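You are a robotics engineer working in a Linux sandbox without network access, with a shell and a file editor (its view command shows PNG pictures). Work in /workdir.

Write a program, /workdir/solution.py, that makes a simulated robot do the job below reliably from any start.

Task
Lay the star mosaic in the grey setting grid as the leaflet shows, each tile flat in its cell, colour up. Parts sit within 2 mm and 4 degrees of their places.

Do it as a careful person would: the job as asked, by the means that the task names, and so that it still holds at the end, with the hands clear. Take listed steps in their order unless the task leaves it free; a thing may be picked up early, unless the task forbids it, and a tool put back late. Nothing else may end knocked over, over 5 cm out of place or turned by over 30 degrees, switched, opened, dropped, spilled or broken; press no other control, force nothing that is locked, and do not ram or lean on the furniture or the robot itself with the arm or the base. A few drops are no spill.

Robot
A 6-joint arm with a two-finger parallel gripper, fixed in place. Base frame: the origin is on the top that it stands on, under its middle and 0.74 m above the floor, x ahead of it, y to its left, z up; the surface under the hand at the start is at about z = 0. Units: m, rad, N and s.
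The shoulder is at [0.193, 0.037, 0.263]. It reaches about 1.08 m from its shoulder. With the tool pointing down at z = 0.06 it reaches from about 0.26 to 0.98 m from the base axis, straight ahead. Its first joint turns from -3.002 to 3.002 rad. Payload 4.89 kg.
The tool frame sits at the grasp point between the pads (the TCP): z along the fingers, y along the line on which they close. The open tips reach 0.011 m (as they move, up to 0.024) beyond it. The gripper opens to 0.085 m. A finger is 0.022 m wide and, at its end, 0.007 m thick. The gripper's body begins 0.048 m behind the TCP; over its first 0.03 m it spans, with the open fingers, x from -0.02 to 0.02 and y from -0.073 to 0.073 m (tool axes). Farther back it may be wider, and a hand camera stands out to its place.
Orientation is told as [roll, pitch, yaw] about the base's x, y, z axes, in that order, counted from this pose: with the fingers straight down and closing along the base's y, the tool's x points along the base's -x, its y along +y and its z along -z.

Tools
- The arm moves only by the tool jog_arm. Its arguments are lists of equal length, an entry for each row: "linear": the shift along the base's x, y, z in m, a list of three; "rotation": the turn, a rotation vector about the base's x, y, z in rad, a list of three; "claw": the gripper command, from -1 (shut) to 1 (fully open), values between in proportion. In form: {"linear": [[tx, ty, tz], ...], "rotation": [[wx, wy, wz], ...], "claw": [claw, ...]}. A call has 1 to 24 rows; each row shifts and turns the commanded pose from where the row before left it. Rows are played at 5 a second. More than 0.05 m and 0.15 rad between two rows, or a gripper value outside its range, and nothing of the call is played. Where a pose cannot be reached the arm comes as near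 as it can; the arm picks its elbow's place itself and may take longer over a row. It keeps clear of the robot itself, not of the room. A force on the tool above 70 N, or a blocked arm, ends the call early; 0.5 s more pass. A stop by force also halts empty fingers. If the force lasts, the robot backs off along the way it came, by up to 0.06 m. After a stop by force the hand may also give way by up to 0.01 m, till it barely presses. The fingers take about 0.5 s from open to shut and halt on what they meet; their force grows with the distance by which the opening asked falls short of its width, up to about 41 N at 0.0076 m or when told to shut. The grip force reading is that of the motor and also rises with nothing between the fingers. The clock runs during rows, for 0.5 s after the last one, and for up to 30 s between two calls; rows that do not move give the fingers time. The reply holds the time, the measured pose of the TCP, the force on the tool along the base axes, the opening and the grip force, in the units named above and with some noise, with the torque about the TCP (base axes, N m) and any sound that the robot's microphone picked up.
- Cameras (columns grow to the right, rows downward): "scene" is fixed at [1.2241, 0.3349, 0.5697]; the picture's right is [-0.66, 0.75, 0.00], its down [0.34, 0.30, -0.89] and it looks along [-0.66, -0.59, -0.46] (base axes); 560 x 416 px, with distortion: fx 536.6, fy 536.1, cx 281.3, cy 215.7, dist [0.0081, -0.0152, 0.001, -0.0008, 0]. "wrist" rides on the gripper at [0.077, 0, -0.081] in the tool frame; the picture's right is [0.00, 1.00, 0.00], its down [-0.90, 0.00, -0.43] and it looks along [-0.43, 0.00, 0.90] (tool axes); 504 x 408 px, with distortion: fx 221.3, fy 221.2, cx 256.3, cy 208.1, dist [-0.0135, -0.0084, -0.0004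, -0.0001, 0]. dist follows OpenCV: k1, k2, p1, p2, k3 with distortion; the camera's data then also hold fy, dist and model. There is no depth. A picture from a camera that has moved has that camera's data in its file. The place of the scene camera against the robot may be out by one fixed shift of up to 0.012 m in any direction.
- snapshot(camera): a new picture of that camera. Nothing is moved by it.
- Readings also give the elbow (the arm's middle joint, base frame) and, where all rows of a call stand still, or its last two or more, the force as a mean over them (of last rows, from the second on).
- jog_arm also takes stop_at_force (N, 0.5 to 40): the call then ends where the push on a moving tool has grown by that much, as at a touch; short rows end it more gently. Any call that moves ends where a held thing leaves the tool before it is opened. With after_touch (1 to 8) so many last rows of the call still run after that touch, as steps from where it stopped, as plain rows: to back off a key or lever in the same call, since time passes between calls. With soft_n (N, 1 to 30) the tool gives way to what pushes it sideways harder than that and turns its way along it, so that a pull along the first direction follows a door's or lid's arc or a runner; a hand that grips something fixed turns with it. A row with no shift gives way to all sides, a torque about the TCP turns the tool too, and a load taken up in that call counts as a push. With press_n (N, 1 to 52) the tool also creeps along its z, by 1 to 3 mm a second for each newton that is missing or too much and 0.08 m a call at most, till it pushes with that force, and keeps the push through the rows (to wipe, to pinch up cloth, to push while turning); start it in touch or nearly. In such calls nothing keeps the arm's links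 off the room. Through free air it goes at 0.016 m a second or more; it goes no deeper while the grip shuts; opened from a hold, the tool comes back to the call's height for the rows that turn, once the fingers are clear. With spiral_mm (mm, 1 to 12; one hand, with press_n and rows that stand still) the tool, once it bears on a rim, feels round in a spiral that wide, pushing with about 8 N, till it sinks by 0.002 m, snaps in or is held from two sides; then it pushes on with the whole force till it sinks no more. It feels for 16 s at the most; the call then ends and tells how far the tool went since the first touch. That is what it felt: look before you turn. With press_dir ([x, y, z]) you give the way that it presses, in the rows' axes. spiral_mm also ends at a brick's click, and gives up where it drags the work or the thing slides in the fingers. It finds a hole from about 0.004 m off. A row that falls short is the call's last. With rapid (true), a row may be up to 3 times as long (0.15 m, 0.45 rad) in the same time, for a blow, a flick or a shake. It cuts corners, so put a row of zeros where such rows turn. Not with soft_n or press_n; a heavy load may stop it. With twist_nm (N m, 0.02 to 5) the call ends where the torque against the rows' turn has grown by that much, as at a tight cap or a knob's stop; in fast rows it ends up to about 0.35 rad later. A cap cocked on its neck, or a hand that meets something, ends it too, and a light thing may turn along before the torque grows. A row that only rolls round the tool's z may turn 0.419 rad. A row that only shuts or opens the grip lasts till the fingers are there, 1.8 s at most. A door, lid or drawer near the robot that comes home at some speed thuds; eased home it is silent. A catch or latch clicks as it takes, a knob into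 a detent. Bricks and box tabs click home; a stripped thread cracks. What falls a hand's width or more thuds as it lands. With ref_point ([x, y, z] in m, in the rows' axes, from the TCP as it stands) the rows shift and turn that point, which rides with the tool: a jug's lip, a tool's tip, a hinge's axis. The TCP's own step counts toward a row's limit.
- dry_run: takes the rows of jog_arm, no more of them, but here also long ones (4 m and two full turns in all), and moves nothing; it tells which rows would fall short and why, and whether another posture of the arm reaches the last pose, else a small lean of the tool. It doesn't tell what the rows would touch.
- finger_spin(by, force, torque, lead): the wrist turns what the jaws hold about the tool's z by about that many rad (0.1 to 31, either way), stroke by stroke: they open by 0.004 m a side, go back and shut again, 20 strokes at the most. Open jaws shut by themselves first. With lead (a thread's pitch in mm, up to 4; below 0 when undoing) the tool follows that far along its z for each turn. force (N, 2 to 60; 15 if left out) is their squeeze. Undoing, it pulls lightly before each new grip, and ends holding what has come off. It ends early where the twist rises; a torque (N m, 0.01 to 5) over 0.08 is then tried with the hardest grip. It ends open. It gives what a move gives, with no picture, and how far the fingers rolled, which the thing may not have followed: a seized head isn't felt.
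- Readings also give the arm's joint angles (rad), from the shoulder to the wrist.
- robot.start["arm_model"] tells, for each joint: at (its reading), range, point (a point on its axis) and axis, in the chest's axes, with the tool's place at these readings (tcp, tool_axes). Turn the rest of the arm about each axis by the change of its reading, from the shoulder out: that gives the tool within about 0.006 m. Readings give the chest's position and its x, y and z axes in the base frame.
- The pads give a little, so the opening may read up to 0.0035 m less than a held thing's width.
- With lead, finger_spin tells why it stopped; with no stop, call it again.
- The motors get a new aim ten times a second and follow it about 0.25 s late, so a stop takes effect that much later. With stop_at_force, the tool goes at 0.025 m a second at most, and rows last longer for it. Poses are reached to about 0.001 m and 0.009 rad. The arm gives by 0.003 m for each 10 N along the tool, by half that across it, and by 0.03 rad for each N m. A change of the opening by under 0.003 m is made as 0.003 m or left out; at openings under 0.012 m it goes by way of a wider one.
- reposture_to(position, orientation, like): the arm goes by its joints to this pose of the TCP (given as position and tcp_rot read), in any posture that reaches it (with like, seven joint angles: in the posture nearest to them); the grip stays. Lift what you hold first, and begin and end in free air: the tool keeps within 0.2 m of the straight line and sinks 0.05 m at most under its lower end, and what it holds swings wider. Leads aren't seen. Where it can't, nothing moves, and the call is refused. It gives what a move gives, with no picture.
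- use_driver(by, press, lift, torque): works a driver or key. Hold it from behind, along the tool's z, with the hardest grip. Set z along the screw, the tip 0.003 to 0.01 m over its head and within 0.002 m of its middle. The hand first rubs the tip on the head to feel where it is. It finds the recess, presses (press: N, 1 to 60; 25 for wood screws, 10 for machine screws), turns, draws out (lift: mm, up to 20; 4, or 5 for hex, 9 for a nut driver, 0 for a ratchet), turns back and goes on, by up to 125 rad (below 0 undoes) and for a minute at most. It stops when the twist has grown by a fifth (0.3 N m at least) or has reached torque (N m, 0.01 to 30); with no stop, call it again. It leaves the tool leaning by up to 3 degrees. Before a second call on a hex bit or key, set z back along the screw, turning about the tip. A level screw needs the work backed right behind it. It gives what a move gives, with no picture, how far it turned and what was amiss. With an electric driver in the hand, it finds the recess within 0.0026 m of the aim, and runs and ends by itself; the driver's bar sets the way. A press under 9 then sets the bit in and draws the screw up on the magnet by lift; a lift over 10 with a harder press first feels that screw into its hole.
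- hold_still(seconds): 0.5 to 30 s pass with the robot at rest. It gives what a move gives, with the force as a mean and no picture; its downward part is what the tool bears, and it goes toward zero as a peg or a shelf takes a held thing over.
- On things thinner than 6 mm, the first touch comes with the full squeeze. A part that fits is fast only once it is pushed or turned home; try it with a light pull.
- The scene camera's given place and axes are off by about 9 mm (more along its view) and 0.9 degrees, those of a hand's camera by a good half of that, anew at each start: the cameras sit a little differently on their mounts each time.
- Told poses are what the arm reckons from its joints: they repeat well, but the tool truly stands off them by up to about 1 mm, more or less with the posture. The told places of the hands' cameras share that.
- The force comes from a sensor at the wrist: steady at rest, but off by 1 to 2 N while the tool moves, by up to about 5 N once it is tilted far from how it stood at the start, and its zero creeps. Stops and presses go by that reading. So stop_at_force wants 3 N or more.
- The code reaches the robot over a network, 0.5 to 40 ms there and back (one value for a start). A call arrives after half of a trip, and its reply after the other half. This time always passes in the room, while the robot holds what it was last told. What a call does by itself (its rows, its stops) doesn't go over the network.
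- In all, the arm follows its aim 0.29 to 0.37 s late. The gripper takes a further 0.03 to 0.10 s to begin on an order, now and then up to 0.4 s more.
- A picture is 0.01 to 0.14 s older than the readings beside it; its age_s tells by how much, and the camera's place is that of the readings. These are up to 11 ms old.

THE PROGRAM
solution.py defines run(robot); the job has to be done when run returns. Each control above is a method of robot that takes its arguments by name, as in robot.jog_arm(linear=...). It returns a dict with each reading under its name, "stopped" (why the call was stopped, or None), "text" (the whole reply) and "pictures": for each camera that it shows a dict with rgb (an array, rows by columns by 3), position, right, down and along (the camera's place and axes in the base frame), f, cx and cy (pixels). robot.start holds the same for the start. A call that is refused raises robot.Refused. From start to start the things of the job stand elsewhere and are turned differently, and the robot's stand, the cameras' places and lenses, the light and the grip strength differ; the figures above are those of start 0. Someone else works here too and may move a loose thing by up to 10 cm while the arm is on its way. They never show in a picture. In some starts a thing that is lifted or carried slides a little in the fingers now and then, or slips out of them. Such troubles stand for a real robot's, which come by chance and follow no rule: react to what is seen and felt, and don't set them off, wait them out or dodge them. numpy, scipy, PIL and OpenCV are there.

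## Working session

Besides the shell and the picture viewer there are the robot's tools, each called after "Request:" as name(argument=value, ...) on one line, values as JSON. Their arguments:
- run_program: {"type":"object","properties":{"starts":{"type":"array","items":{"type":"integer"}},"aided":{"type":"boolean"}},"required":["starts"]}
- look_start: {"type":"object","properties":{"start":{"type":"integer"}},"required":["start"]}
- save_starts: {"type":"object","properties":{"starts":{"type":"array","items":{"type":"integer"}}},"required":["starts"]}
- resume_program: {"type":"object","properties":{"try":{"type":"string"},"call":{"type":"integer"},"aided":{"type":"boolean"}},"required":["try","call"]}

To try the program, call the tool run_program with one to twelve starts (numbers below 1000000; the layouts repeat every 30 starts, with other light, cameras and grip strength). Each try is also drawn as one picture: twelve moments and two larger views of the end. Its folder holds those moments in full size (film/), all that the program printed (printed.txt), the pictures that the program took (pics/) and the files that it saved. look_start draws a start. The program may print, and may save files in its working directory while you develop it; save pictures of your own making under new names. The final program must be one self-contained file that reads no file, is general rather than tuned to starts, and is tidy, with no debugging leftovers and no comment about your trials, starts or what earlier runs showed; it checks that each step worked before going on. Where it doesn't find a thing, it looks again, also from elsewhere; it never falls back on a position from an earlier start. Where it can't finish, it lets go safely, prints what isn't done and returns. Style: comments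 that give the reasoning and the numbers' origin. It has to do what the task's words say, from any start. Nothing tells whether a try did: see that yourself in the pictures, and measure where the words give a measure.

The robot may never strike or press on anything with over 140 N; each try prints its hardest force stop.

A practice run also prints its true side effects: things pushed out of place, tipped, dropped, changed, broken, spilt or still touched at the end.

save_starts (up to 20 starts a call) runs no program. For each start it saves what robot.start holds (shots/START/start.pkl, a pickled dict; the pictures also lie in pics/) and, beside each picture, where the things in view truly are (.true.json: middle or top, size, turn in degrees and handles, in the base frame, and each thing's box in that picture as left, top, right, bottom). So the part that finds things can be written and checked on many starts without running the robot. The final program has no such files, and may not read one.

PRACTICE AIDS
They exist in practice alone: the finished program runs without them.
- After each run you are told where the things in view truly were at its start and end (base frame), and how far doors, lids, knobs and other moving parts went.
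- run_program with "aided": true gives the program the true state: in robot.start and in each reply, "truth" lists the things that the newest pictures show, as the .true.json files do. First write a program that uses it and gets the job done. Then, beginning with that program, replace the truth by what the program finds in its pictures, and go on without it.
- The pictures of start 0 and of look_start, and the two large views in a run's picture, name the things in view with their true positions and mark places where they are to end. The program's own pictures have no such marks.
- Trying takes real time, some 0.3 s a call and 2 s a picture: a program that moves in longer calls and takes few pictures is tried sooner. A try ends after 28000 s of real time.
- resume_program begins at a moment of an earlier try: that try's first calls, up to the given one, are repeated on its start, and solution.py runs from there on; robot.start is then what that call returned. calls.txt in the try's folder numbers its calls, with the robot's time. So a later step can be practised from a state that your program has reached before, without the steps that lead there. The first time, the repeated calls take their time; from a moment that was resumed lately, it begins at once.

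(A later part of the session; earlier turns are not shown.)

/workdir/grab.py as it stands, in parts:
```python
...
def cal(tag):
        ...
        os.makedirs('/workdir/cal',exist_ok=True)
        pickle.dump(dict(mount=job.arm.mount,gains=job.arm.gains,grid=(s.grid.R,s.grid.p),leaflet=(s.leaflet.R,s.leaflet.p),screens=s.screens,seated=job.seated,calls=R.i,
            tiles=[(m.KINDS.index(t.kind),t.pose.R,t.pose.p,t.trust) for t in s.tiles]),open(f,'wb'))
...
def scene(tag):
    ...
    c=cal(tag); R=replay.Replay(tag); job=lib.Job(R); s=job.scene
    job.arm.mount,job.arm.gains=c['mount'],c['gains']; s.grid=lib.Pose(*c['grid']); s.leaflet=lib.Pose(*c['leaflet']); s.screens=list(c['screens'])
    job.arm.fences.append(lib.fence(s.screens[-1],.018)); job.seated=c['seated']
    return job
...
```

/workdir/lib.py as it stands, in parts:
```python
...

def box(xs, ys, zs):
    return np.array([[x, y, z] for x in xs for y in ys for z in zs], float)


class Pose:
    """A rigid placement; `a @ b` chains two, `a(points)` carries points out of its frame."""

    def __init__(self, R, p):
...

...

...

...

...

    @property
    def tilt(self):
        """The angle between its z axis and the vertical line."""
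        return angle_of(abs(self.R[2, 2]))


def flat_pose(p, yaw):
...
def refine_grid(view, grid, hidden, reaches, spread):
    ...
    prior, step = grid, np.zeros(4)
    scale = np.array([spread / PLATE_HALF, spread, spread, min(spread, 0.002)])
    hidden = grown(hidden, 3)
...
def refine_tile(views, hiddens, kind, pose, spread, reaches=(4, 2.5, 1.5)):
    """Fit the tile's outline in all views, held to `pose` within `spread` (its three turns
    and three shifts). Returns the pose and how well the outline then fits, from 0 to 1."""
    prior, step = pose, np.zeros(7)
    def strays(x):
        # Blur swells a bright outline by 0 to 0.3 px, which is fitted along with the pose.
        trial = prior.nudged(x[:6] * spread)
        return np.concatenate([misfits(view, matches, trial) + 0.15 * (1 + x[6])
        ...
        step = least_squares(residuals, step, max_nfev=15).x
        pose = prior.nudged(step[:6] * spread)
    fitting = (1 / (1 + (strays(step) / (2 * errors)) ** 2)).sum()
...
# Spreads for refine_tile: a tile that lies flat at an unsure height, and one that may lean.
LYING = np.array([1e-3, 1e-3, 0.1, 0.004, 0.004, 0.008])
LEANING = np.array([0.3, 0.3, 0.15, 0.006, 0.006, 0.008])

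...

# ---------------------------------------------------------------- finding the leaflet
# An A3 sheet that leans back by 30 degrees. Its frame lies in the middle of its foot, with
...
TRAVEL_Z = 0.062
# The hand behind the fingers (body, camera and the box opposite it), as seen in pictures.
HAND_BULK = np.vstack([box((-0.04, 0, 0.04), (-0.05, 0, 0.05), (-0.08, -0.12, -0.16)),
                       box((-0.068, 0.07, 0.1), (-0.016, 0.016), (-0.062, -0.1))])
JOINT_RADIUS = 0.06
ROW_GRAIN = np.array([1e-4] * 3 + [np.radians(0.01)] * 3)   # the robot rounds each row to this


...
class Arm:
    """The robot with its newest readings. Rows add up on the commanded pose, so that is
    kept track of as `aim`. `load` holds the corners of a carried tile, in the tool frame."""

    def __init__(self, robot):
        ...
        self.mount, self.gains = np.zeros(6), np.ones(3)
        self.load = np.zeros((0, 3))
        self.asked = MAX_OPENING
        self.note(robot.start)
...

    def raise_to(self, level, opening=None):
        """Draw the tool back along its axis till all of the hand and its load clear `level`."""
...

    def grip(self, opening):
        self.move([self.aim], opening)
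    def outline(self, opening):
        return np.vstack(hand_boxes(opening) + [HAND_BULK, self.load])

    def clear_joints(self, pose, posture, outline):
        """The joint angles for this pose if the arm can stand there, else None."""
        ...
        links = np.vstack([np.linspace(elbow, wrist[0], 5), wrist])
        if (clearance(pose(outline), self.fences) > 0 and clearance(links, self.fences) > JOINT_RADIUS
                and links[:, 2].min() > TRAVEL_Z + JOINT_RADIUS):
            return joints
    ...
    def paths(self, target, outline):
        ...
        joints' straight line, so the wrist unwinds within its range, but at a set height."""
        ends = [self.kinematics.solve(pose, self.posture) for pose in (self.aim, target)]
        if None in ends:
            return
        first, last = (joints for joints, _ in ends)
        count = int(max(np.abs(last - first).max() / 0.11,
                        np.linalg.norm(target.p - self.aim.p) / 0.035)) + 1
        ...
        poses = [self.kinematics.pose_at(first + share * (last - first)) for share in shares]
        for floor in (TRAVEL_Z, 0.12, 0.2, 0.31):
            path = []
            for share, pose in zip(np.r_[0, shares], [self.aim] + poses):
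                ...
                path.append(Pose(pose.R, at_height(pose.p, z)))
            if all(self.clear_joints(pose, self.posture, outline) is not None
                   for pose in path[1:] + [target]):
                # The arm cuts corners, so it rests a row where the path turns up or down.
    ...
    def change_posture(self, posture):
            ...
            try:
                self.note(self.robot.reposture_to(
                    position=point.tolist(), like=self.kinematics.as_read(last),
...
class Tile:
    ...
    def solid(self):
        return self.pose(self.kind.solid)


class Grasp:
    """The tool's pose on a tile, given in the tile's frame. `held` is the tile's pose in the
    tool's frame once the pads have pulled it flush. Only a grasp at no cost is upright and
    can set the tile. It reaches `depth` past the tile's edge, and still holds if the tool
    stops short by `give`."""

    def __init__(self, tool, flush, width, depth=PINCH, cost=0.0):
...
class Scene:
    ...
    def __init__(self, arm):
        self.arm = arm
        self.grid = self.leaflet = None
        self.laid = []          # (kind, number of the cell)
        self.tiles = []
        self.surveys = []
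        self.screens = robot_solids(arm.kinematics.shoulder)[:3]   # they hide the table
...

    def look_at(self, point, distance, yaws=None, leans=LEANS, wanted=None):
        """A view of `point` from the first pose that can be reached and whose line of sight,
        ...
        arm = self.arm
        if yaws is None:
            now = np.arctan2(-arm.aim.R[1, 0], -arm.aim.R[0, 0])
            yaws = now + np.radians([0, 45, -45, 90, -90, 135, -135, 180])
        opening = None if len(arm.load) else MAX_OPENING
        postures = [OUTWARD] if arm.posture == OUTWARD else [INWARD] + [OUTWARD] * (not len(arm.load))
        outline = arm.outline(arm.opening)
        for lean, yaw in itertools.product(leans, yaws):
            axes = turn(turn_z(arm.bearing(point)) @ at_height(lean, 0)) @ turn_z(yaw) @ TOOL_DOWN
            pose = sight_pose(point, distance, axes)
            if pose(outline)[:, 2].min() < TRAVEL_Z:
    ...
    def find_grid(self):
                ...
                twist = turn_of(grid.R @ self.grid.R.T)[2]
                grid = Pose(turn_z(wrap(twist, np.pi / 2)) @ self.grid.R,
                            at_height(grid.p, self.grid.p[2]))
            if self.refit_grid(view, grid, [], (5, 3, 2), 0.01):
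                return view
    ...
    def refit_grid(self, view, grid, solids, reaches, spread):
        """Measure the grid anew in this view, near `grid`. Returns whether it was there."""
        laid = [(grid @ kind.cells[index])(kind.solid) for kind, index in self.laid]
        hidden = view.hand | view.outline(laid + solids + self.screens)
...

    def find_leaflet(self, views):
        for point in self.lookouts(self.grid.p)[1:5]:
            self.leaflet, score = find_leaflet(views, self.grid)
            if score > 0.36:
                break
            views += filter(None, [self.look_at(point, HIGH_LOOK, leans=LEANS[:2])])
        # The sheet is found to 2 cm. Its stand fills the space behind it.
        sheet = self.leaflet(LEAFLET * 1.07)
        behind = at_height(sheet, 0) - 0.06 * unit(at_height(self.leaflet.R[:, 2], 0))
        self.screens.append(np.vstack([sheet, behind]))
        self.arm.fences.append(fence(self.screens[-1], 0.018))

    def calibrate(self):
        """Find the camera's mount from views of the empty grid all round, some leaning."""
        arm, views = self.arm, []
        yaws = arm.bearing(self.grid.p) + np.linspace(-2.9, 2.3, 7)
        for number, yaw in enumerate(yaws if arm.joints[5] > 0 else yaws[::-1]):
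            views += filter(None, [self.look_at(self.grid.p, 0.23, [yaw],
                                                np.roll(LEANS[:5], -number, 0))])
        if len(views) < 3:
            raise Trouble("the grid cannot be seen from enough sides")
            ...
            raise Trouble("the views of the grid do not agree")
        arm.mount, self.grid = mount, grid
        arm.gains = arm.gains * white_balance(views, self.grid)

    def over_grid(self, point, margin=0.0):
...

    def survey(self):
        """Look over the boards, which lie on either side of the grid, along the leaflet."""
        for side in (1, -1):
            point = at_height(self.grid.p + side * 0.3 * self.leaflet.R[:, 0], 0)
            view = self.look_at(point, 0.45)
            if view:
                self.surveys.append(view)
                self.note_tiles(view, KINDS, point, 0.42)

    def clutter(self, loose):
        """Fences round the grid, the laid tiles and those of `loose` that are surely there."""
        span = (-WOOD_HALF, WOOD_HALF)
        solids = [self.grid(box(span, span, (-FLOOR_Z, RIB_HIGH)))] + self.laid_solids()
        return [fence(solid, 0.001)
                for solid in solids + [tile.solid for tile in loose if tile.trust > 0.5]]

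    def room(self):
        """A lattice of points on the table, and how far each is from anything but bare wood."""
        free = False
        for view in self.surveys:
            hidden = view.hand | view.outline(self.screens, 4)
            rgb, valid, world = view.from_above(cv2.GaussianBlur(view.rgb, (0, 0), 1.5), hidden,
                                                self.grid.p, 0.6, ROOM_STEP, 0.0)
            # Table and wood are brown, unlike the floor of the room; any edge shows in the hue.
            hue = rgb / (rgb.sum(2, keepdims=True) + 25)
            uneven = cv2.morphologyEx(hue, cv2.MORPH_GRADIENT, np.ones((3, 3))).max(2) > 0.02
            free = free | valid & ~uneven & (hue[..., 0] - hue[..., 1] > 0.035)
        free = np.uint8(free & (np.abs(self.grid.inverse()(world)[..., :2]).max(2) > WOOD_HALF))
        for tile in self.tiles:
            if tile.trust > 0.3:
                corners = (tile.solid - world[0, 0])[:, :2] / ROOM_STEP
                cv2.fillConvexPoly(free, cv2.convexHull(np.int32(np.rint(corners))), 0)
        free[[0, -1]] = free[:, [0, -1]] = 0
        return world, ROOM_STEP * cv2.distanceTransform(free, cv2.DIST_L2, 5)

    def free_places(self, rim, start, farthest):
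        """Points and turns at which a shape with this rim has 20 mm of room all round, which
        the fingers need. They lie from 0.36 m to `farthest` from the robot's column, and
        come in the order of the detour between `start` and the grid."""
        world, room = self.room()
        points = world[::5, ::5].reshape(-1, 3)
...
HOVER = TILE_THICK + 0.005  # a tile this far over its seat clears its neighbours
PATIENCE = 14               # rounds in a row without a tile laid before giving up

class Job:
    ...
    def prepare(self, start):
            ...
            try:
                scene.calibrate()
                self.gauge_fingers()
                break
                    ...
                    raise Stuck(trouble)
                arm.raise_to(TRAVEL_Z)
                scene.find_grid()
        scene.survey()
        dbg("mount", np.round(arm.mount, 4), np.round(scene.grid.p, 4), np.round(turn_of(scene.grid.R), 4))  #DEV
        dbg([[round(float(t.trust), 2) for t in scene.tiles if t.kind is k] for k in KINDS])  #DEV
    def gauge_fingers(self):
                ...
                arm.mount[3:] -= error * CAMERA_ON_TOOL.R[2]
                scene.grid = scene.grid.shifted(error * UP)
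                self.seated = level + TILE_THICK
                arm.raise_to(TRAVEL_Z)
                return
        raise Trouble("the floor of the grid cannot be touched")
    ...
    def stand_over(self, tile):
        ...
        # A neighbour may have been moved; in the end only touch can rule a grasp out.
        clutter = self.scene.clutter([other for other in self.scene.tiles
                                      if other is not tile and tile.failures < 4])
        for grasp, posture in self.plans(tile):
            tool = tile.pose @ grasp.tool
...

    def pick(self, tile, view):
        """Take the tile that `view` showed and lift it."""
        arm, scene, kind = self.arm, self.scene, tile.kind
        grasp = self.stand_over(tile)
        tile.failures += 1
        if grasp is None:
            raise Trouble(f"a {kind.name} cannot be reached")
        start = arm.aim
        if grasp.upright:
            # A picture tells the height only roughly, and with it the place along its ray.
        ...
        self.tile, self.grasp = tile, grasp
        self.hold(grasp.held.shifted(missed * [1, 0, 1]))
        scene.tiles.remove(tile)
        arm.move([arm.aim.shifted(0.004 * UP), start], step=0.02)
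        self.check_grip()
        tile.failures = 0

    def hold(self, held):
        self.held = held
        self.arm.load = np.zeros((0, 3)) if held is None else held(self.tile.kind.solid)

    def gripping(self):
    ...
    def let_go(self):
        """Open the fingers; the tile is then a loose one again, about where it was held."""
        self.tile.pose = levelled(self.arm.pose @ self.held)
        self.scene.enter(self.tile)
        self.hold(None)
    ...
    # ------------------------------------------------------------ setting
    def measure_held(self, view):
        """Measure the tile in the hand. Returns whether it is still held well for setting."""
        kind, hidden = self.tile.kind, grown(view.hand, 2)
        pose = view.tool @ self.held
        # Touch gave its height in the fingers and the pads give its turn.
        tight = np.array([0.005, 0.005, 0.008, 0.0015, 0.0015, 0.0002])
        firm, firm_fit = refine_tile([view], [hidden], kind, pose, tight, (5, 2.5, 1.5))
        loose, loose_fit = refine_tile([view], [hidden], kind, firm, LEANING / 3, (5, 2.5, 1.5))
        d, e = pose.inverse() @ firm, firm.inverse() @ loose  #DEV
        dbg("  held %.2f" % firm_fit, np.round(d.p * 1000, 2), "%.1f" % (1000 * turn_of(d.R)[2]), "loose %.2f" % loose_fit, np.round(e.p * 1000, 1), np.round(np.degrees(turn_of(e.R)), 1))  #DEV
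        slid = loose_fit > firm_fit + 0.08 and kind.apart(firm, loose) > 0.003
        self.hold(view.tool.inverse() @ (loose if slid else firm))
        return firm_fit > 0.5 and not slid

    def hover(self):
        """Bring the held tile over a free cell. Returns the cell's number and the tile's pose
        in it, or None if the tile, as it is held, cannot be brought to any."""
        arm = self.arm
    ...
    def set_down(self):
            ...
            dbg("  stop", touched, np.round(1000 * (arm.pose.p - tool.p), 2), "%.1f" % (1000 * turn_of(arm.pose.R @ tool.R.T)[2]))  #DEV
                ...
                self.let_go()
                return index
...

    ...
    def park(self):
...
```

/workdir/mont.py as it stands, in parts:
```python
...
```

View /workdir/v/a.png

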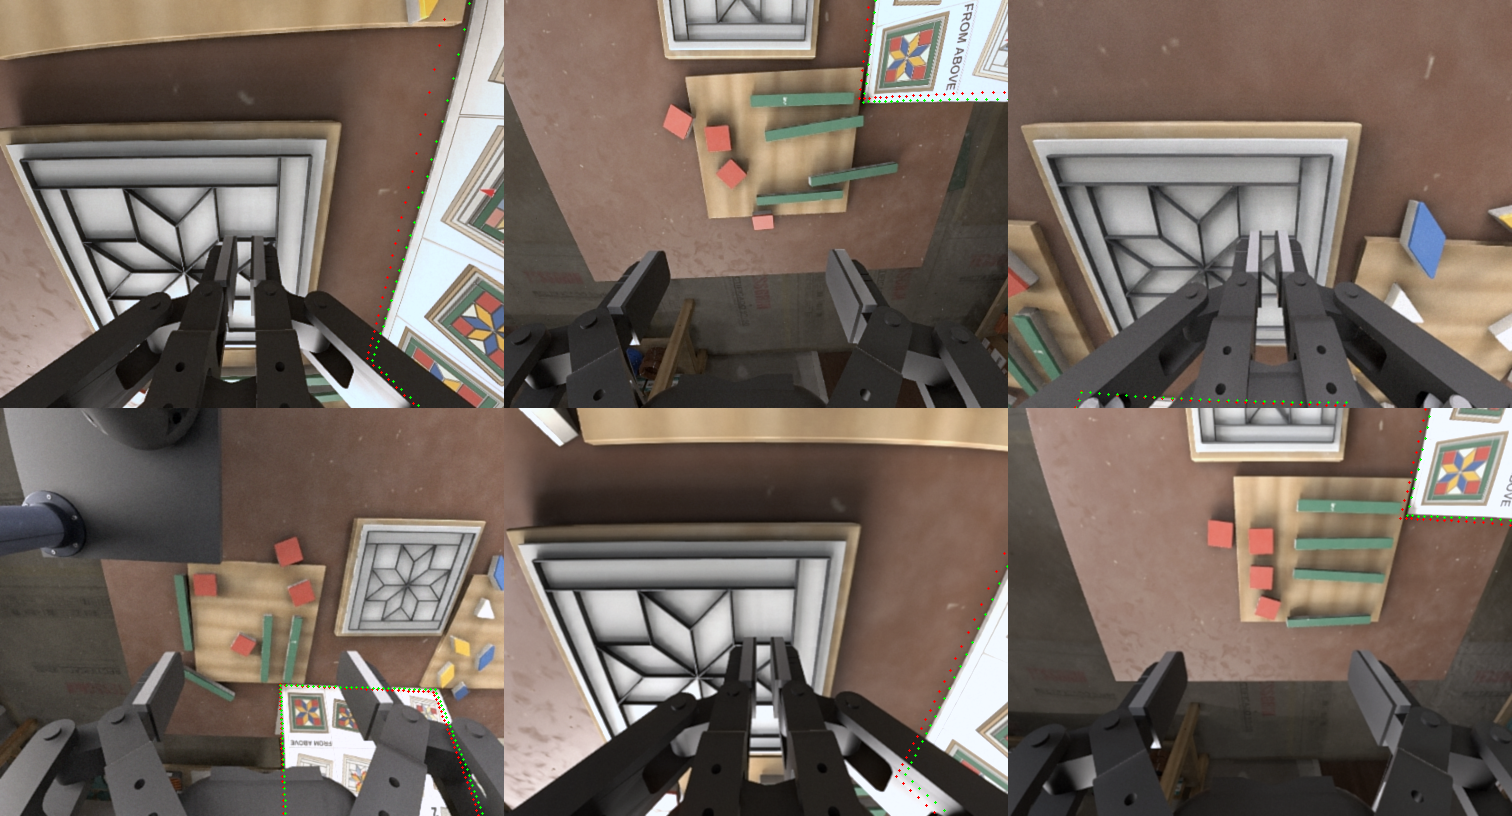

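```bash
cd /workdir; cat > t_room.py <<'E'
import sys,grab,lib,numpy as np,cv2
from lib import *
from mont import mont
ims=[]
def near(tag,t0,t1):
    V=grab.views(tag); return [v for v in V.values() if t0<v.t<t1]
for tag,t0,t1,P in (('019_start107',411,424,(.323,.217)),('019_start72',330,378,(.34,.226)),('019_start74',202,218,(.76,-.535)),('018_start72',224,250,(.294,.318))):
    vs=near(tag,t0,t1)[-2:]; c=grab.cal(tag); V=grab.views(tag,range(c['calls']+1)); sv=list(V.values())[-2:]
    for v in vs[-1:]+[min(sv,key=lambda v:np.linalg.norm(v.camera.p[:2]-P))]:
        rgb,valid,world=v.from_above(cv2.GaussianBlur(v.rgb,(0,0),1),v.hand,P,.2,.0025,.009)
        hue=rgb/(rgb.sum(2,keepdims=True)+25)
        y=hue[...,1]-hue[...,2]
        ims.append(np.uint8(np.clip(rgb[...,::-1],0,255))*valid[...,None])
        ims.append(cv2.applyColorMap(np.uint8(np.clip(y/.16*255,0,255)),cv2.COLORMAP_JET)*valid[...,None])
mont([cv2.resize(i,None,fx=2,fy=2,interpolation=cv2.INTER_NEAREST) for i in ims],4,'v/a.png',.8)
E
python t_room.py
```

```text
(no output)
```

View /workdir/v/a.png

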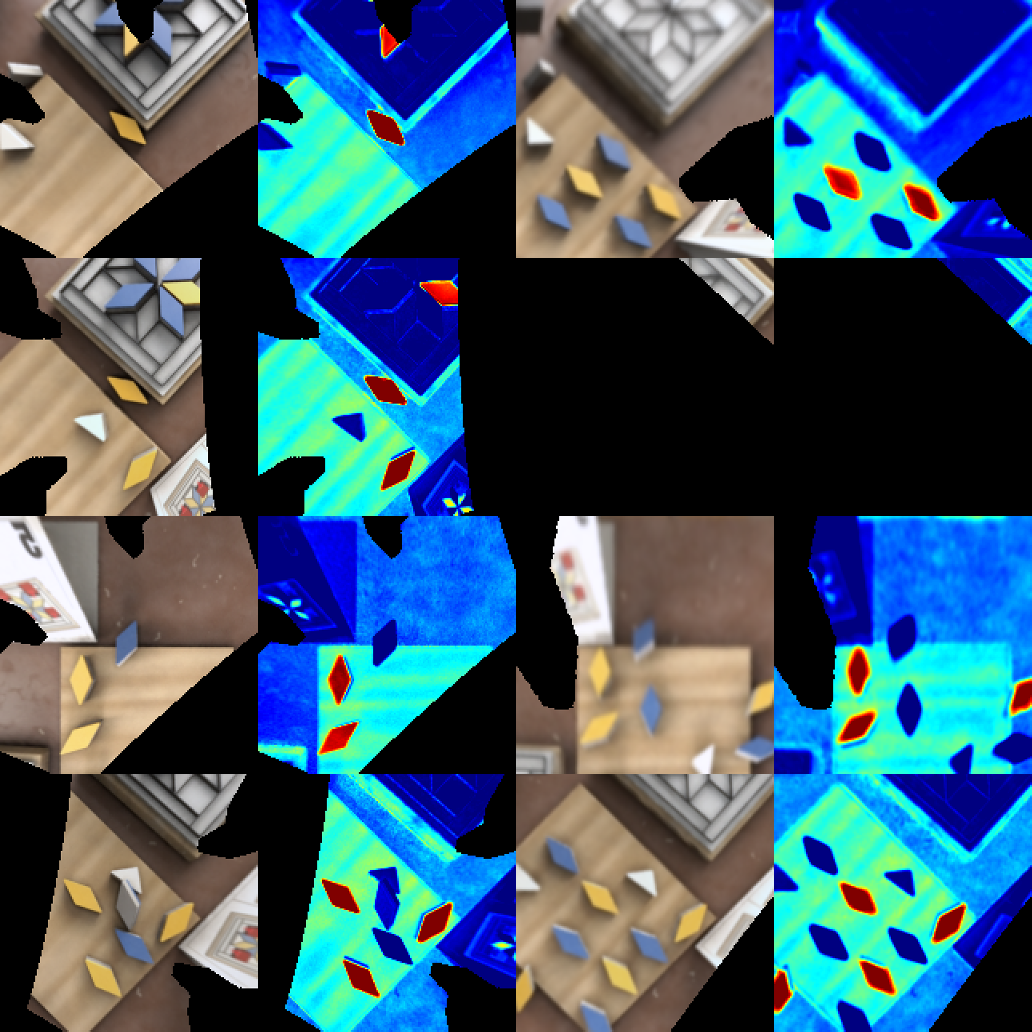

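```bash
cd /workdir; sed -i "s/calls=R.i,/calls=R.i+1,/" grab.py; rm cal/019*; cat > t_board.py <<'E'
import sys,grab,lib,numpy as np,cv2
from lib import *
from mont import mont
ims=[]
for tag in sys.argv[1:]:
    c=grab.cal(tag); V=grab.views(tag,range(c['calls'])); vs=list(V.values())[-2:]; g=Pose(*c['grid']); L=Pose(*c['leaflet'])
    for v in vs:
        side=np.sign((v.on_level([v.centre+[0,-30]],0)[0]-g.p)@L.R[:,0]); P=g.p+side*.3*L.R[:,0]
        rgb,valid,world=v.from_above(cv2.GaussianBlur(v.rgb,(0,0),.7),v.hand|v.outline(c['screens']),P,.3,.002,.009)
        hue=rgb/(rgb.sum(2,keepdims=True)+25); y=hue[...,1]-hue[...,2]
        m=np.uint8(valid&(y>.053)&(y<.11)&(hue[...,0]-hue[...,1]>.03)&(np.abs(g.inverse()(world)[...,:2]).max(2)>.135))
        m=cv2.morphologyEx(m,cv2.MORPH_OPEN,np.ones((5,5)))
        n,lab,st,_=cv2.connectedComponentsWithStats(m); k=1+st[1:,4].argmax()
        r=cv2.minAreaRect(np.argwhere(lab==k)[:,::-1].astype(np.int32))
        ctr=world[0,0]+np.r_[r[0],0]*.002
        print(tag,side,np.round(np.sort(r[1])*2),'yaw rel %.1f'%np.degrees(wrap(np.radians(r[2])-turn_of(g.R)[2],np.pi/2)),np.round((ctr-g.p)@np.column_stack([L.R[:,0],np.cross(UP,L.R[:,0])]),3),'y on %.3f off %.3f'%(np.median(y[lab==k]),np.median(y[valid&(lab==0)&(hue[...,0]-hue[...,1]>.035)])))
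        im=np.uint8(np.clip(rgb[...,::-1],0,255))*valid[...,None]; cv2.polylines(im,[np.int32(cv2.boxPoints(r))],True,(0,255,0),1); ims.append(im)
mont(ims[:10],5,'v/a.png',1)
E
python t_board.py 019_start72 019_start74 019_start107 019_start61 019_start111 019_start116 019_start92 019_start115 019_start112 019_start69
```

```text
019_start72 1.0 [275. 322.] yaw rel 3.5 [0.275 0.049] y on 0.068 off 0.036
019_start72 -1.0 [280. 304.] yaw rel 2.6 [-0.304  0.056] y on 0.068 off 0.034
019_start74 1.0 [280. 316.] yaw rel -2.8 [0.295 0.134] y on 0.069 off 0.040
019_start74 -1.0 [286. 310.] yaw rel -2.8 [-0.288  0.119] y on 0.064 off 0.039
019_start107 1.0 [277. 310.] yaw rel -0.3 [0.276 0.098] y on 0.064 off 0.031
019_start107 -1.0 [283. 310.] yaw rel -0.3 [-0.307  0.088] y on 0.065 off 0.028
019_start61 1.0 [164. 290.] yaw rel 1.5 [0.242 0.134] y on 0.068 off 0.045
019_start61 -1.0 [276. 306.] yaw rel 1.5 [-0.282  0.135] y on 0.068 off 0.039
019_start111 1.0 [276. 308.] yaw rel 4.6 [0.296 0.004] y on 0.065 off 0.038
019_start111 -1.0 [274. 304.] yaw rel 4.6 [-0.285  0.002] y on 0.066 off 0.034
019_start116 1.0 [280. 322.] yaw rel -7.0 [0.298 0.057] y on 0.067 off 0.036
019_start116 -1.0 [285. 314.] yaw rel -7.7 [-0.293  0.056] y on 0.067 off 0.039
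019_start92 1.0 [281. 313.] yaw rel 3.5 [0.29  0.052] y on 0.068 off 0.032
019_start92 -1.0 [283. 314.] yaw rel 4.2 [-0.288  0.05 ] y on 0.067 off 0.028
019_start115 1.0 [278. 310.] yaw rel -1.4 [0.301 0.072] y on 0.067 off 0.042
019_start115 -1.0 [277. 307.] yaw rel -1.7 [-0.28   0.042] y on 0.065 off 0.038
019_start112 1.0 [275. 310.] yaw rel -5.5 [ 0.296 -0.028] y on 0.067 off 0.032
019_start112 -1.0 [281. 308.] yaw rel -4.2 [-0.298 -0.011] y on 0.069 off 0.037
019_start69 1.0 [277. 313.] yaw rel 1.4 [0.294 0.073] y on 0.067 off 0.030
019_start69 -1.0 [286. 303.] yaw rel 1.4 [-0.282  0.071] y on 0.066 off 0.029
```

View /workdir/v/a.png

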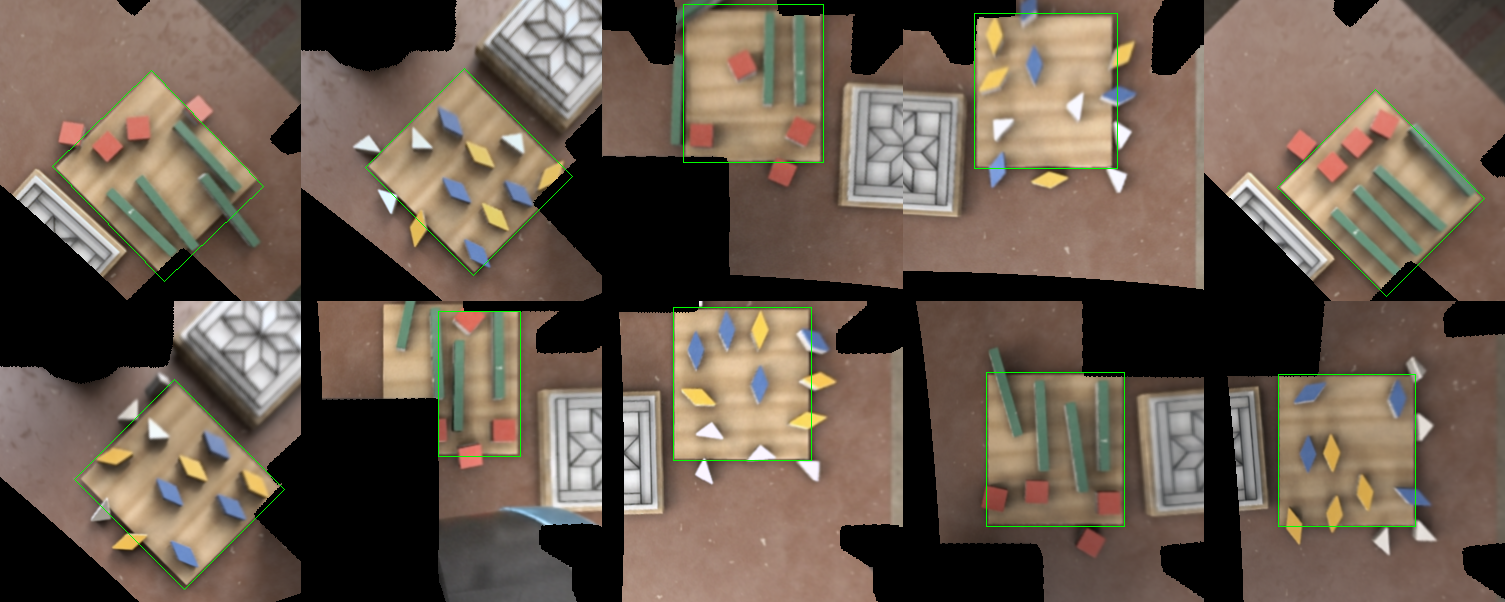

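```bash
cd /workdir; cp -r parts parts_019; cat > /tmp/e.py <<'E'
from ed import edit
edit('10_geometry.py',
('''def box(xs, ys, zs):
    return np.array([[x, y, z] for x in xs for y in ys for z in zs], float)
''','''def box(xs, ys, zs):
    return np.array([[x, y, z] for x in xs for y in ys for z in zs], float)


def prism(corners, low, high):
    return np.vstack([at_height(corners, low), at_height(corners, high)])
'''))
edit('40_grid.py',
('min(spread, 0.002)])','spread / 5])'))
edit('45_tiles.py',
('''    """Fit the tile's outline in all views, held to `pose` within `spread` (its three turns
    and three shifts). Returns the pose and how well the outline then fits, from 0 to 1."""''',
'''    """Fit the tile's outline in all views, held to `pose` within the six rows of `spread`
    (turns and shifts). Returns the pose and how well the outline then fits, from 0 to 1."""'''),
('trial = prior.nudged(x[:6] * spread)','trial = prior.nudged(x[:6] @ spread)'),
('pose = prior.nudged(step[:6] * spread)','pose = prior.nudged(step[:6] @ spread)'),
('LYING = np.array(','LYING = np.diag('),('LEANING = np.array(','LEANING = np.diag('),
(('# ---------------------------------------------------------------- finding the leaflet',None),
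'''# ---------------------------------------------------------------- the leaflet and the boards
# The leaflet is an A3 sheet that leans back by 30 degrees. Its frame lies in the middle of
# its foot, with y up the sheet and z out of its face. The boards were measured in pictures.
LEAFLET = np.array([(-0.21, 0, 0), (0.21, 0, 0), (0.21, 0.297, 0), (-0.21, 0.297, 0)])
LEAFLET_LEAN = turn([np.pi / 3, 0, 0])
BOARD = at_height([(-0.137, -0.152), (0.137, -0.152), (0.137, 0.152), (-0.137, 0.152)], BOARD_THICK)


def paper(view):
    """From 0 to 1. Closing fills in the print; the paper is the brightest broad thing."""
    light = cv2.morphologyEx(view.rgb.min(2), cv2.MORPH_CLOSE, np.ones((7, 7)))
    return np.clip((light - 110) / 60, 0, 1)


def wood(view):
    """From 0 to 1. Green exceeds blue by 7 % of the brightness in wood, by 4 % in the table."""
    return np.clip(((view.rgb[..., 1] - view.rgb[..., 2]) / (view.rgb.sum(2) + 25) - 0.043) / 0.02, 0, 1)


def fit_sheet(views, material, corners, lean, guesses, margin, screens=()):
    """The pose, to about `margin`, of a flat thing of this material and outline, and its score
    from 0 to 1. Each guess is its x, y and yaw."""
    maps = [np.float32(np.where(grown(view.hand, 5) | view.outline(screens), 0.5, material(view)))
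            for view in views]
    rim, outward = rim_of(corners, 0.02, 0.02)
    inner = np.vstack([rim - margin * outward, rim - 3 * margin * outward])
    outer = np.vstack([rim + margin * outward, rim + 1.5 * margin * outward])

    def poses(x):
        return Rotation.from_rotvec(x[:, 2:] * UP).as_matrix() @ lean, at_height(x[:, :2], 0)

    best, score = climb(lambda x: contrasts(views, maps, *poses(x), inner, outer),
                        np.array(guesses), np.array([0.02, 0.02, 0.08]), 14)
    turns, places = poses(best[None])
    return Pose(turns[0], places[0]), score
'''))
edit('10_geometry.py',
('''    @property
    def tilt(self):''','''    @property
    def yaw(self):
        return np.arctan2(self.R[1, 0], self.R[0, 0])

    @property
    def tilt(self):'''))
edit('50_arm.py',
(('# The hand behind the fingers','JOINT_RADIUS'),'''# The hand behind the fingers (body, camera and the box opposite it), as seen in pictures.
# The points are 2 cm apart, so that no edge of the leaflet gets far between them.
HAND_BULK = np.vstack([
    box(np.linspace(-0.04, 0.04, 5), np.linspace(-0.05, 0.05, 6), np.linspace(-0.16, -0.08, 5)),
    box(np.linspace(-0.068, 0.1, 9), (-0.016, 0.016), (-0.062, -0.08, -0.1))])
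'''),
('''    kept track of as `aim`. `load` holds the corners of a carried tile, in the tool frame."""''',
'''    kept track of as `aim`. `load` holds the corners of a carried tile, in the tool frame.
    On its way, all of the hand and its load stay above `level`."""'''),
('''        self.load = np.zeros((0, 3))
''','''        self.load, self.level = np.zeros((0, 3)), TRAVEL_Z
'''),
(('    def raise_to(','    def grip('),'''    def rise(self, first=0.0):
        """Go up to the level of travel: by `first` straight up, then back along the tool's
        axis, and straight up again where the arm cannot go farther back."""
        start, outline = self.aim.shifted(first * UP), self.outline(self.opening)
        height = max(0, self.level - start(outline)[:, 2].min())
        for share in (1, 0.6, 0.3, 0):
            corner = start.shifted(share * height * start.R[:, 2] / start.R[2, 2])
            path = [start, corner, corner.shifted((1 - share) * height * UP)]
            if start.tilt < 0.05 or (
                    all(self.clear_joints(pose, self.posture, outline) is not None for pose in path[1:])
                    and self.in_reach(path, ())):
                break
        self.move(path, step=0.02)

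'''),
('''        return np.vstack(hand_boxes(opening) + [HAND_BULK, self.load])
''','''        parts = hand_boxes(opening)
        between = [(link[:-4] + link[4:]) / 2 for link in parts[2:]]
        return np.vstack(parts + between + [HAND_BULK, self.load])
'''),
('def clear_joints(self, pose, posture, outline):','def clear_joints(self, pose, posture, outline, margin=0.0):'),
('''        if (clearance(pose(outline), self.fences) > 0 and clearance(links, self.fences) > JOINT_RADIUS
''','''        if (clearance(pose(outline), self.fences) > margin
                and clearance(links, self.fences) > JOINT_RADIUS
'''),
(('        ends = [self.kinematics.solve(pose','        count = int(max(np.abs'),'''        ends = [self.kinematics.solve(pose, self.posture) for pose in (self.aim, target)]
        first, last = (self.joints if end is None else end[0] for end in ends)
'''),
('''        for floor in (TRAVEL_Z, 0.12, 0.2, 0.31):
''','''        # The path keeps 12 mm more room than it must, if it can. Where the arm has been
        # stopped outside its own bounds, it has two steps to get back into them.
        room = min(clearance(pose(outline), self.fences) for pose in (self.aim, target)) - 0.002
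        checked = 1 if self.clear_joints(self.aim, self.posture, outline, room) is not None else 3
        for margin, floor in itertools.product((0.012, 0), (self.level, 0.12, 0.2, 0.31)):
'''),
('''            if all(self.clear_joints(pose, self.posture, outline) is not None
                   for pose in path[1:] + [target]):''','''            if all(self.clear_joints(pose, self.posture, outline, min(margin, room)) is not None
                   for pose in path[checked:]):'''),
('''            self.note(self.robot.reposture_to(''','''            self.note(self.robot.reposture_to('''))
edit('70_scene.py',
('''        self.grid = self.leaflet = None
''','''        self.grid = self.leaflet = None
        self.floor = FLOOR_Z    # the height of the grid's floor
        self.boards = []        # their corners
'''),
('''                grid = Pose(turn_z(wrap(twist, np.pi / 2)) @ self.grid.R,
                            at_height(grid.p, self.grid.p[2]))
''','''                grid = Pose(turn_z(wrap(twist, np.pi / 2)) @ self.grid.R, grid.p)
'''),
('''        laid = [(grid @ kind.cells[index])(kind.solid)''','''        grid = Pose(grid.R, at_height(grid.p, self.floor))
        laid = [(grid @ kind.cells[index])(kind.solid)'''),
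(('    def find_leaflet(self, views):','    def calibrate(self):'),'''    def find_leaflet(self, views):
        """Find the leaflet, which stands beside the grid and faces it, to 3 cm."""
        guesses = [[*(self.grid.p + away * turn_z(bearing)[:, 1])[:2], bearing + skew]
                   for bearing in np.radians(np.arange(0, 360, 5))
                   for away in (0.16, 0.2, 0.24, 0.28, 0.32) for skew in (-0.3, 0, 0.3)]
        for point in self.lookouts(self.grid.p)[1:5]:
            pose, score = fit_sheet(views, paper, LEAFLET, LEAFLET_LEAN, guesses, 0.012)
            if score > 0.36:
                break
            views += filter(None, [self.look_at(point, HIGH_LOOK, leans=LEANS[:2])])
        self.set_leaflet(pose, 0.03)

    def set_leaflet(self, pose, margin):
        """Its stand fills the space behind it."""
        self.leaflet, sheet = pose, pose(LEAFLET)
        behind = at_height(sheet[2:], 0) - 0.06 * unit(at_height(pose.R[:, 2], 0))
        self.screens[3:] = [np.vstack([sheet, behind])]
        self.arm.fences[4:] = [fence(self.screens[3], margin)]

'''),
('''        """Find the camera's mount from views of the empty grid all round, some leaning."""''',
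'''        """Find the camera's mount from views of the empty grid all round, some leaning.
        Returns these views."""'''),
('''        arm.mount, self.grid = mount, grid
        arm.gains = arm.gains * white_balance(views, self.grid)
''','''        arm.mount, self.grid, self.floor = mount, grid, grid.p[2]
        arm.gains = arm.gains * white_balance(views, self.grid)
        return views

    @property
    def base(self):
        """The grid as a solid, from the table to the top of its ribs."""
        span = (-WOOD_HALF, WOOD_HALF)
        return self.grid(box(span, span, (-FLOOR_Z, RIB_HIGH)))
'''),
(('    def survey(self):','    def room(self):'),'''    def survey(self):
        """Look over the boards, which lie on either side of the grid, along the leaflet."""
        self.boards = []
        for side in (1, -1):
            point = at_height(self.grid.p + side * 0.3 * self.leaflet.R[:, 0], 0)
            view = self.look_at(point, 0.45)
            if view:
                self.surveys.append(view)
                self.note_tiles(view, KINDS, point, 0.42)
                guesses = [(point + shift)[:2].tolist() + [self.leaflet.yaw]
                           for shift in box(*[np.linspace(-0.16, 0.16, 21)] * 2, (0,))]
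                pose, score = fit_sheet([view], wood, BOARD, np.eye(3), guesses, 0.005,
                                        self.screens + [self.base])
                dbg("board %.2f" % score, np.round(pose.p[:2], 3))  #DEV
                self.boards += [pose(BOARD)] if score > 0.25 else []

    def measure_leaflet(self, views):
        """With the calibrated camera the leaflet is found to 5 mm."""
        guess = [*self.leaflet.p[:2], self.leaflet.yaw]
        self.set_leaflet(fit_sheet(views, paper, LEAFLET, LEAFLET_LEAN, [guess], 0.003)[0], 0.008)

    def solids(self, without=None):
        """The grid, the laid tiles and those of the loose ones that are surely there."""
        return [self.base] + self.laid_solids() + [
            tile.solid for tile in self.tiles if tile is not without and tile.trust > 0.5]

    def ways_out(self, tile):
        """Shifts that slide this tile into the open, the best first. It is kept from running
        into anything, and from going up onto a board."""
        middle, shoulder = tile.solid.mean(0), self.arm.kinematics.shoulder
        rim = at_height(np.vstack([tile.solid, tile.pose(tile.kind.rim[::2])]), 0)
        shifts = np.array([[length * turn_z(heading)[:, 0] for length in np.arange(0, 0.25, 0.01)]
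                           for heading in self.grid.yaw + np.radians(np.arange(0, 360, 7.5))])
        blocked, room = 0, 0.05
        for number, solid in enumerate(self.boards + self.solids(tile) + self.screens):
            planes = fence(prism(solid, -1, 1), 0)
            if solid[:, 2].max() < middle[2] + 0.004 and clearance(middle[None], [planes]) < 0:
                continue        # the tile lies on this one
            gaps = ((shifts[:, :, None] + rim) @ planes[:, :3].T + planes[:, 3]).max(3).min(2)
            # The pose is 2 mm unsure, and what overlaps from the start does no harm.
            blocked = np.maximum(blocked, np.minimum(gaps[:, :1], 0) - 0.002 - gaps)
            room = np.minimum(room, gaps + 0.04 * (number < len(self.boards)))
        reach = np.linalg.norm((middle + shifts - shoulder)[..., :2], axis=2)
        chance = np.random.default_rng(tile.failures).random((len(shifts), 1))
        costs = (8 * np.maximum.accumulate(blocked, 1) - room + 0.12 * np.linalg.norm(shifts, axis=2)
                 + 0.3 * np.maximum(np.abs(reach - 0.5) - 0.25, 0) + 0.003 * tile.failures * chance)
        # One shift for each heading, of 2 cm or more.
        best = 2 + costs[:, 2:].argmin(1)
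        order = np.argsort(costs[np.arange(len(best)), best])
        return shifts[order, best[order]]

'''),
('''        if yaws is None:
            now = np.arctan2(-arm.aim.R[1, 0], -arm.aim.R[0, 0])
            yaws = now + np.radians([0, 45, -45, 90, -90, 135, -135, 180])
''',''),
('''        for lean, yaw in itertools.product(leans, yaws):
            axes = turn(turn_z(arm.bearing(point)) @ at_height(lean, 0)) @ turn_z(yaw) @ TOOL_DOWN
''','''        for axes in self.tool_axes(point, yaws, leans):
'''),
('''    def look_at(self''','''    def tool_axes(self, point, yaws=None, leans=LEANS):
        """Ways to hold the tool over this point: upright first, and with the least turn."""
        if yaws is None:
            yaws = self.arm.aim.yaw + np.radians([180, 225, 135, 270, 90, 315, 45, 0])
        return [turn(turn_z(self.arm.bearing(point)) @ at_height(lean, 0)) @ turn_z(yaw) @ TOOL_DOWN
                for lean, yaw in itertools.product(leans, yaws)]

    def look_at(self'''))
edit('80_job.py',
('PATIENCE = 14 ','PATIENCE = 20 '),
('''                scene.calibrate()
''','''                views = scene.calibrate()
'''),
('''                arm.raise_to(TRAVEL_Z)
                scene.find_grid()
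        scene.survey()
''','''                arm.rise()
                scene.find_grid()
        scene.survey()
        scene.measure_leaflet(views + scene.surveys)
'''),
('''                scene.grid = scene.grid.shifted(error * UP)
                self.seated = level + TILE_THICK
                arm.raise_to(TRAVEL_Z)
''','''                scene.floor, self.seated = level, level + TILE_THICK
'''),
('''        clutter = self.scene.clutter([other for other in self.scene.tiles
                                      if other is not tile and tile.failures < 4])
''','''        solids = self.scene.solids(tile)[:None if tile.failures % 6 < 4 else 1 + len(self.scene.laid)]
        clutter = [fence(solid, 0.001) for solid in solids]
'''),
('''    def pick(self, tile, view):
        """Take the tile that `view` showed and lift it."""
        arm, scene, kind = self.arm, self.scene, tile.kind
        grasp = self.stand_over(tile)
        tile.failures += 1
        if grasp is None:
            raise Trouble(f"a {kind.name} cannot be reached")
        start = arm.aim
''','''    def drag(self, tile):
        """Slide a tile that is hard to get at into the open, with the finger tips on top."""
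        arm, scene = self.arm, self.scene
        tile.failures += 1
        clutter, outline = [fence(solid, 0) for solid in scene.solids(tile)], arm.outline(0)
        for shift, axes in itertools.product(scene.ways_out(tile)[:8], scene.tool_axes(tile.pose.p)):
            # Up to 6 mm beside the middle the tips still bear on the narrowest tile.
            tool = max((tool_at(axes, tile.top + aside * axes[:, 1], 0) for aside in (0, 0.006, -0.006)),
                       key=lambda tool: min(0.006, clearance(tool(outline), clutter)))
            if clearance(tool(outline), clutter) > 0.001 and any(
                    arm.travel(tool.shifted(0.04 * UP), posture, 0, [tool, tool.shifted(shift)])
                    for posture in (arm.posture, -arm.posture)):
                break
        else:
            raise Trouble(f"a {tile.kind.name} cannot be reached")
        if not arm.feel(tool.shifted(-min(0.016, tile.top[2] - 0.012) * UP), slow=0.028):
            raise Trouble(f"the {tile.kind.name} is not to be felt")
        # The arm gives 3 mm to 10 N, so this presses with about 5 N; the pads grip better
        # than the table does. A stop at 7 N is too weak to move the grid.
        start = arm.aim.shifted(-0.0015 * UP)
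        arm.move([start])
        dbg("  drag", np.round(1000 * shift), "tilt %.0f" % np.degrees(tool.tilt), "touch %.1f top %.1f" % (1000 * (arm.pose.p[2] - tool.p[2]), 1000 * tile.top[2]), arm.force)  #DEV
        stopped = arm.play(arm.rows([start, start.shifted(shift)], 0.006), stop_at_force=7)
        dbg("  dragged", stopped, np.round(1000 * (arm.pose.p - start.p)), arm.force)  #DEV
        tile.pose = tile.pose.shifted(at_height(arm.pose.p - start.p, 0))
        arm.rise()

    def pick(self, tile, grasp, view):
        """Take the tile that `view` showed, from where this grasp begins, and lift it."""
        arm, scene, kind = self.arm, self.scene, tile.kind
        tile.failures += 1
'''),
('''        self.hold(grasp.held.shifted(missed * [1, 0, 1]))
        scene.tiles.remove(tile)
        arm.move([arm.aim.shifted(0.004 * UP), start], step=0.02)
        self.check_grip()
        tile.failures = 0
''','''        scene.tiles.remove(tile)
        self.hold(grasp.held.shifted(missed * [1, 0, 1]))
        arm.rise(0.004)
        self.check_grip()
'''),
('''        self.held = held
        self.arm.load = np.zeros((0, 3)) if held is None else held(self.tile.kind.solid)
''','''        """A tile is carried just over the others, so that it lands gently if it slips. It
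        still clears them by 5 mm if it sags by 0.1 rad."""
        arm, kind, self.held = self.arm, self.tile.kind, held
        arm.load, arm.level = np.zeros((0, 3)), TRAVEL_Z
        if held:
            highest = max(self.seated, np.vstack(self.scene.solids())[:, 2].max())
            arm.load, arm.level = held(kind.solid), highest + 0.005 + 0.1 * kind.radius
'''),
('''        self.tile.pose = levelled(self.arm.pose @ self.held)
''','''        self.tile.pose, self.tile.failures = levelled(self.arm.pose @ self.held), 0
'''),
(('    def measure_held(self, view):','    def hover(self):'),'''    def measure_held(self, view):
        """Measure the tile in the hand. Returns whether it is still held well for setting."""
        kind, hidden = self.tile.kind, grown(view.hand, 2)
        # Touch gave its height in the fingers and the pads give its turn. If it has slid
        # since, then along the pads and round the line on which they close.
        in_tool = np.kron(np.eye(2), self.held.R)
        (firm, firm_fit), (loose, loose_fit) = (
            refine_tile([view], [hidden], kind, view.tool @ self.held, np.diag(spread) @ in_tool, reaches)
            for spread, reaches in (((0.005, 0.005, 0.008, 0.0015, 0.0015, 0.0002), (5, 2.5, 1.5)),
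                                    ((0.005, 0.1, 0.008, 0.003, 0.0015, 0.003), (8, 5, 2.5, 1.5))))
        d, e = (view.tool @ self.held).inverse() @ firm, firm.inverse() @ loose  #DEV
        dbg("  held %.2f" % firm_fit, np.round(d.p * 1000, 2), "%.1f" % (1000 * turn_of(d.R)[2]), "loose %.2f" % loose_fit, np.round(self.held.R @ e.p * 1000, 1), np.round(np.degrees(self.held.R @ turn_of(e.R)), 1))  #DEV
        pose, fit = (loose, loose_fit) if loose_fit > firm_fit + 0.12 else (firm, firm_fit)
        self.hold(view.tool.inverse() @ pose)
        return fit > 0.5 and self.held.tilt < np.radians(8)

'''),
('''            # The finger tips land on the neighbours with the tile a pinch's depth over its seat.
            if arm.pose.p[2] < tool.p[2] + tip_reach(arm.opening) - self.held.p[2] + 0.0025:''',
'''            # The finger tips have to get down to the neighbours' faces at least.
            if arm.pose.p[2] - tip_reach(arm.opening) < self.seated + 0.0025:'''),
('''        self.arm.raise_to(TRAVEL_Z)
        return -0.002''','''        self.arm.rise()
        return -0.002'''),
('''        clutter, uneven = scene.clutter(scene.tiles), []
''','''        clutter, uneven = [fence(solid, 0.001) for solid in scene.solids()], []
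'''),
('''                    or not arm.travel(tool.shifted(TRAVEL_Z * UP), arm.posture, None, [tool])):''',
'''                    or not arm.travel(tool.shifted(arm.level * UP), arm.posture, None,
                                      [tool, tool.shifted(-0.04 * tool.R[:, 2])])):'''),
('''                arm.grip(arm.opening + 0.008)
                arm.raise_to(TRAVEL_Z)
''','''                arm.grip(arm.opening + 0.008)
                arm.rise()
'''),
('arm.move([tool.shifted(TRAVEL_Z * UP)])','arm.move([tool.shifted(arm.level * UP)])'),
('''        else:
            self.pick(tile, view)
''','''        elif tile.failures % 6 == 2 or not (grasp := self.stand_over(tile)):
            return self.drag(tile)
        else:
            self.pick(tile, grasp, view)
'''),
('''        arm.raise_to(TRAVEL_Z)
        if self.held:
            self.park()''','''        arm.rise()
        if self.held:
            self.park()'''),
('''                self.let_go()
            arm.raise_to(TRAVEL_Z)''','''                self.let_go()
            arm.rise()'''))
edit('60_grasps.py',
('''        return self.pose(self.kind.solid)
''','''        return self.pose(self.kind.solid)

    @property
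    def top(self):
        """The point of its surface that lies over its middle."""
        middle, planes = self.solid.mean(0), fence(self.solid, 0)
        planes = planes[planes[:, 2] > 0.1]
        return middle - UP * ((planes[:, :3] @ middle + planes[:, 3]) / planes[:, 2]).max()
'''))
E
PYTHONPATH=/workdir python /tmp/e.py; sh build.sh; python -c "import lib"; grep -n "raise_to\|\.clutter(" lib.py; python - <<'E'
import re
s=open('/workdir/grab.py').read()
s=s.replace("s.screens=list(c['screens'])\n    job.arm.fences.append(lib.fence(s.screens[-1],.018)); job.seated=c['seated']","s.set_leaflet(s.leaflet,.008); job.seated=c['seated']; s.floor=s.grid.p[2]")
open('/workdir/grab.py','w').write(s)
E
grep -n "set_leaflet" grab.py
```

```text
25:    job.arm.mount,job.arm.gains=c['mount'],c['gains']; s.grid=lib.Pose(*c['grid']); s.leaflet=lib.Pose(*c['leaflet']); s.set_leaflet(s.leaflet,.008); job.seated=c['seated']; s.floor=s.grid.p[2]
```

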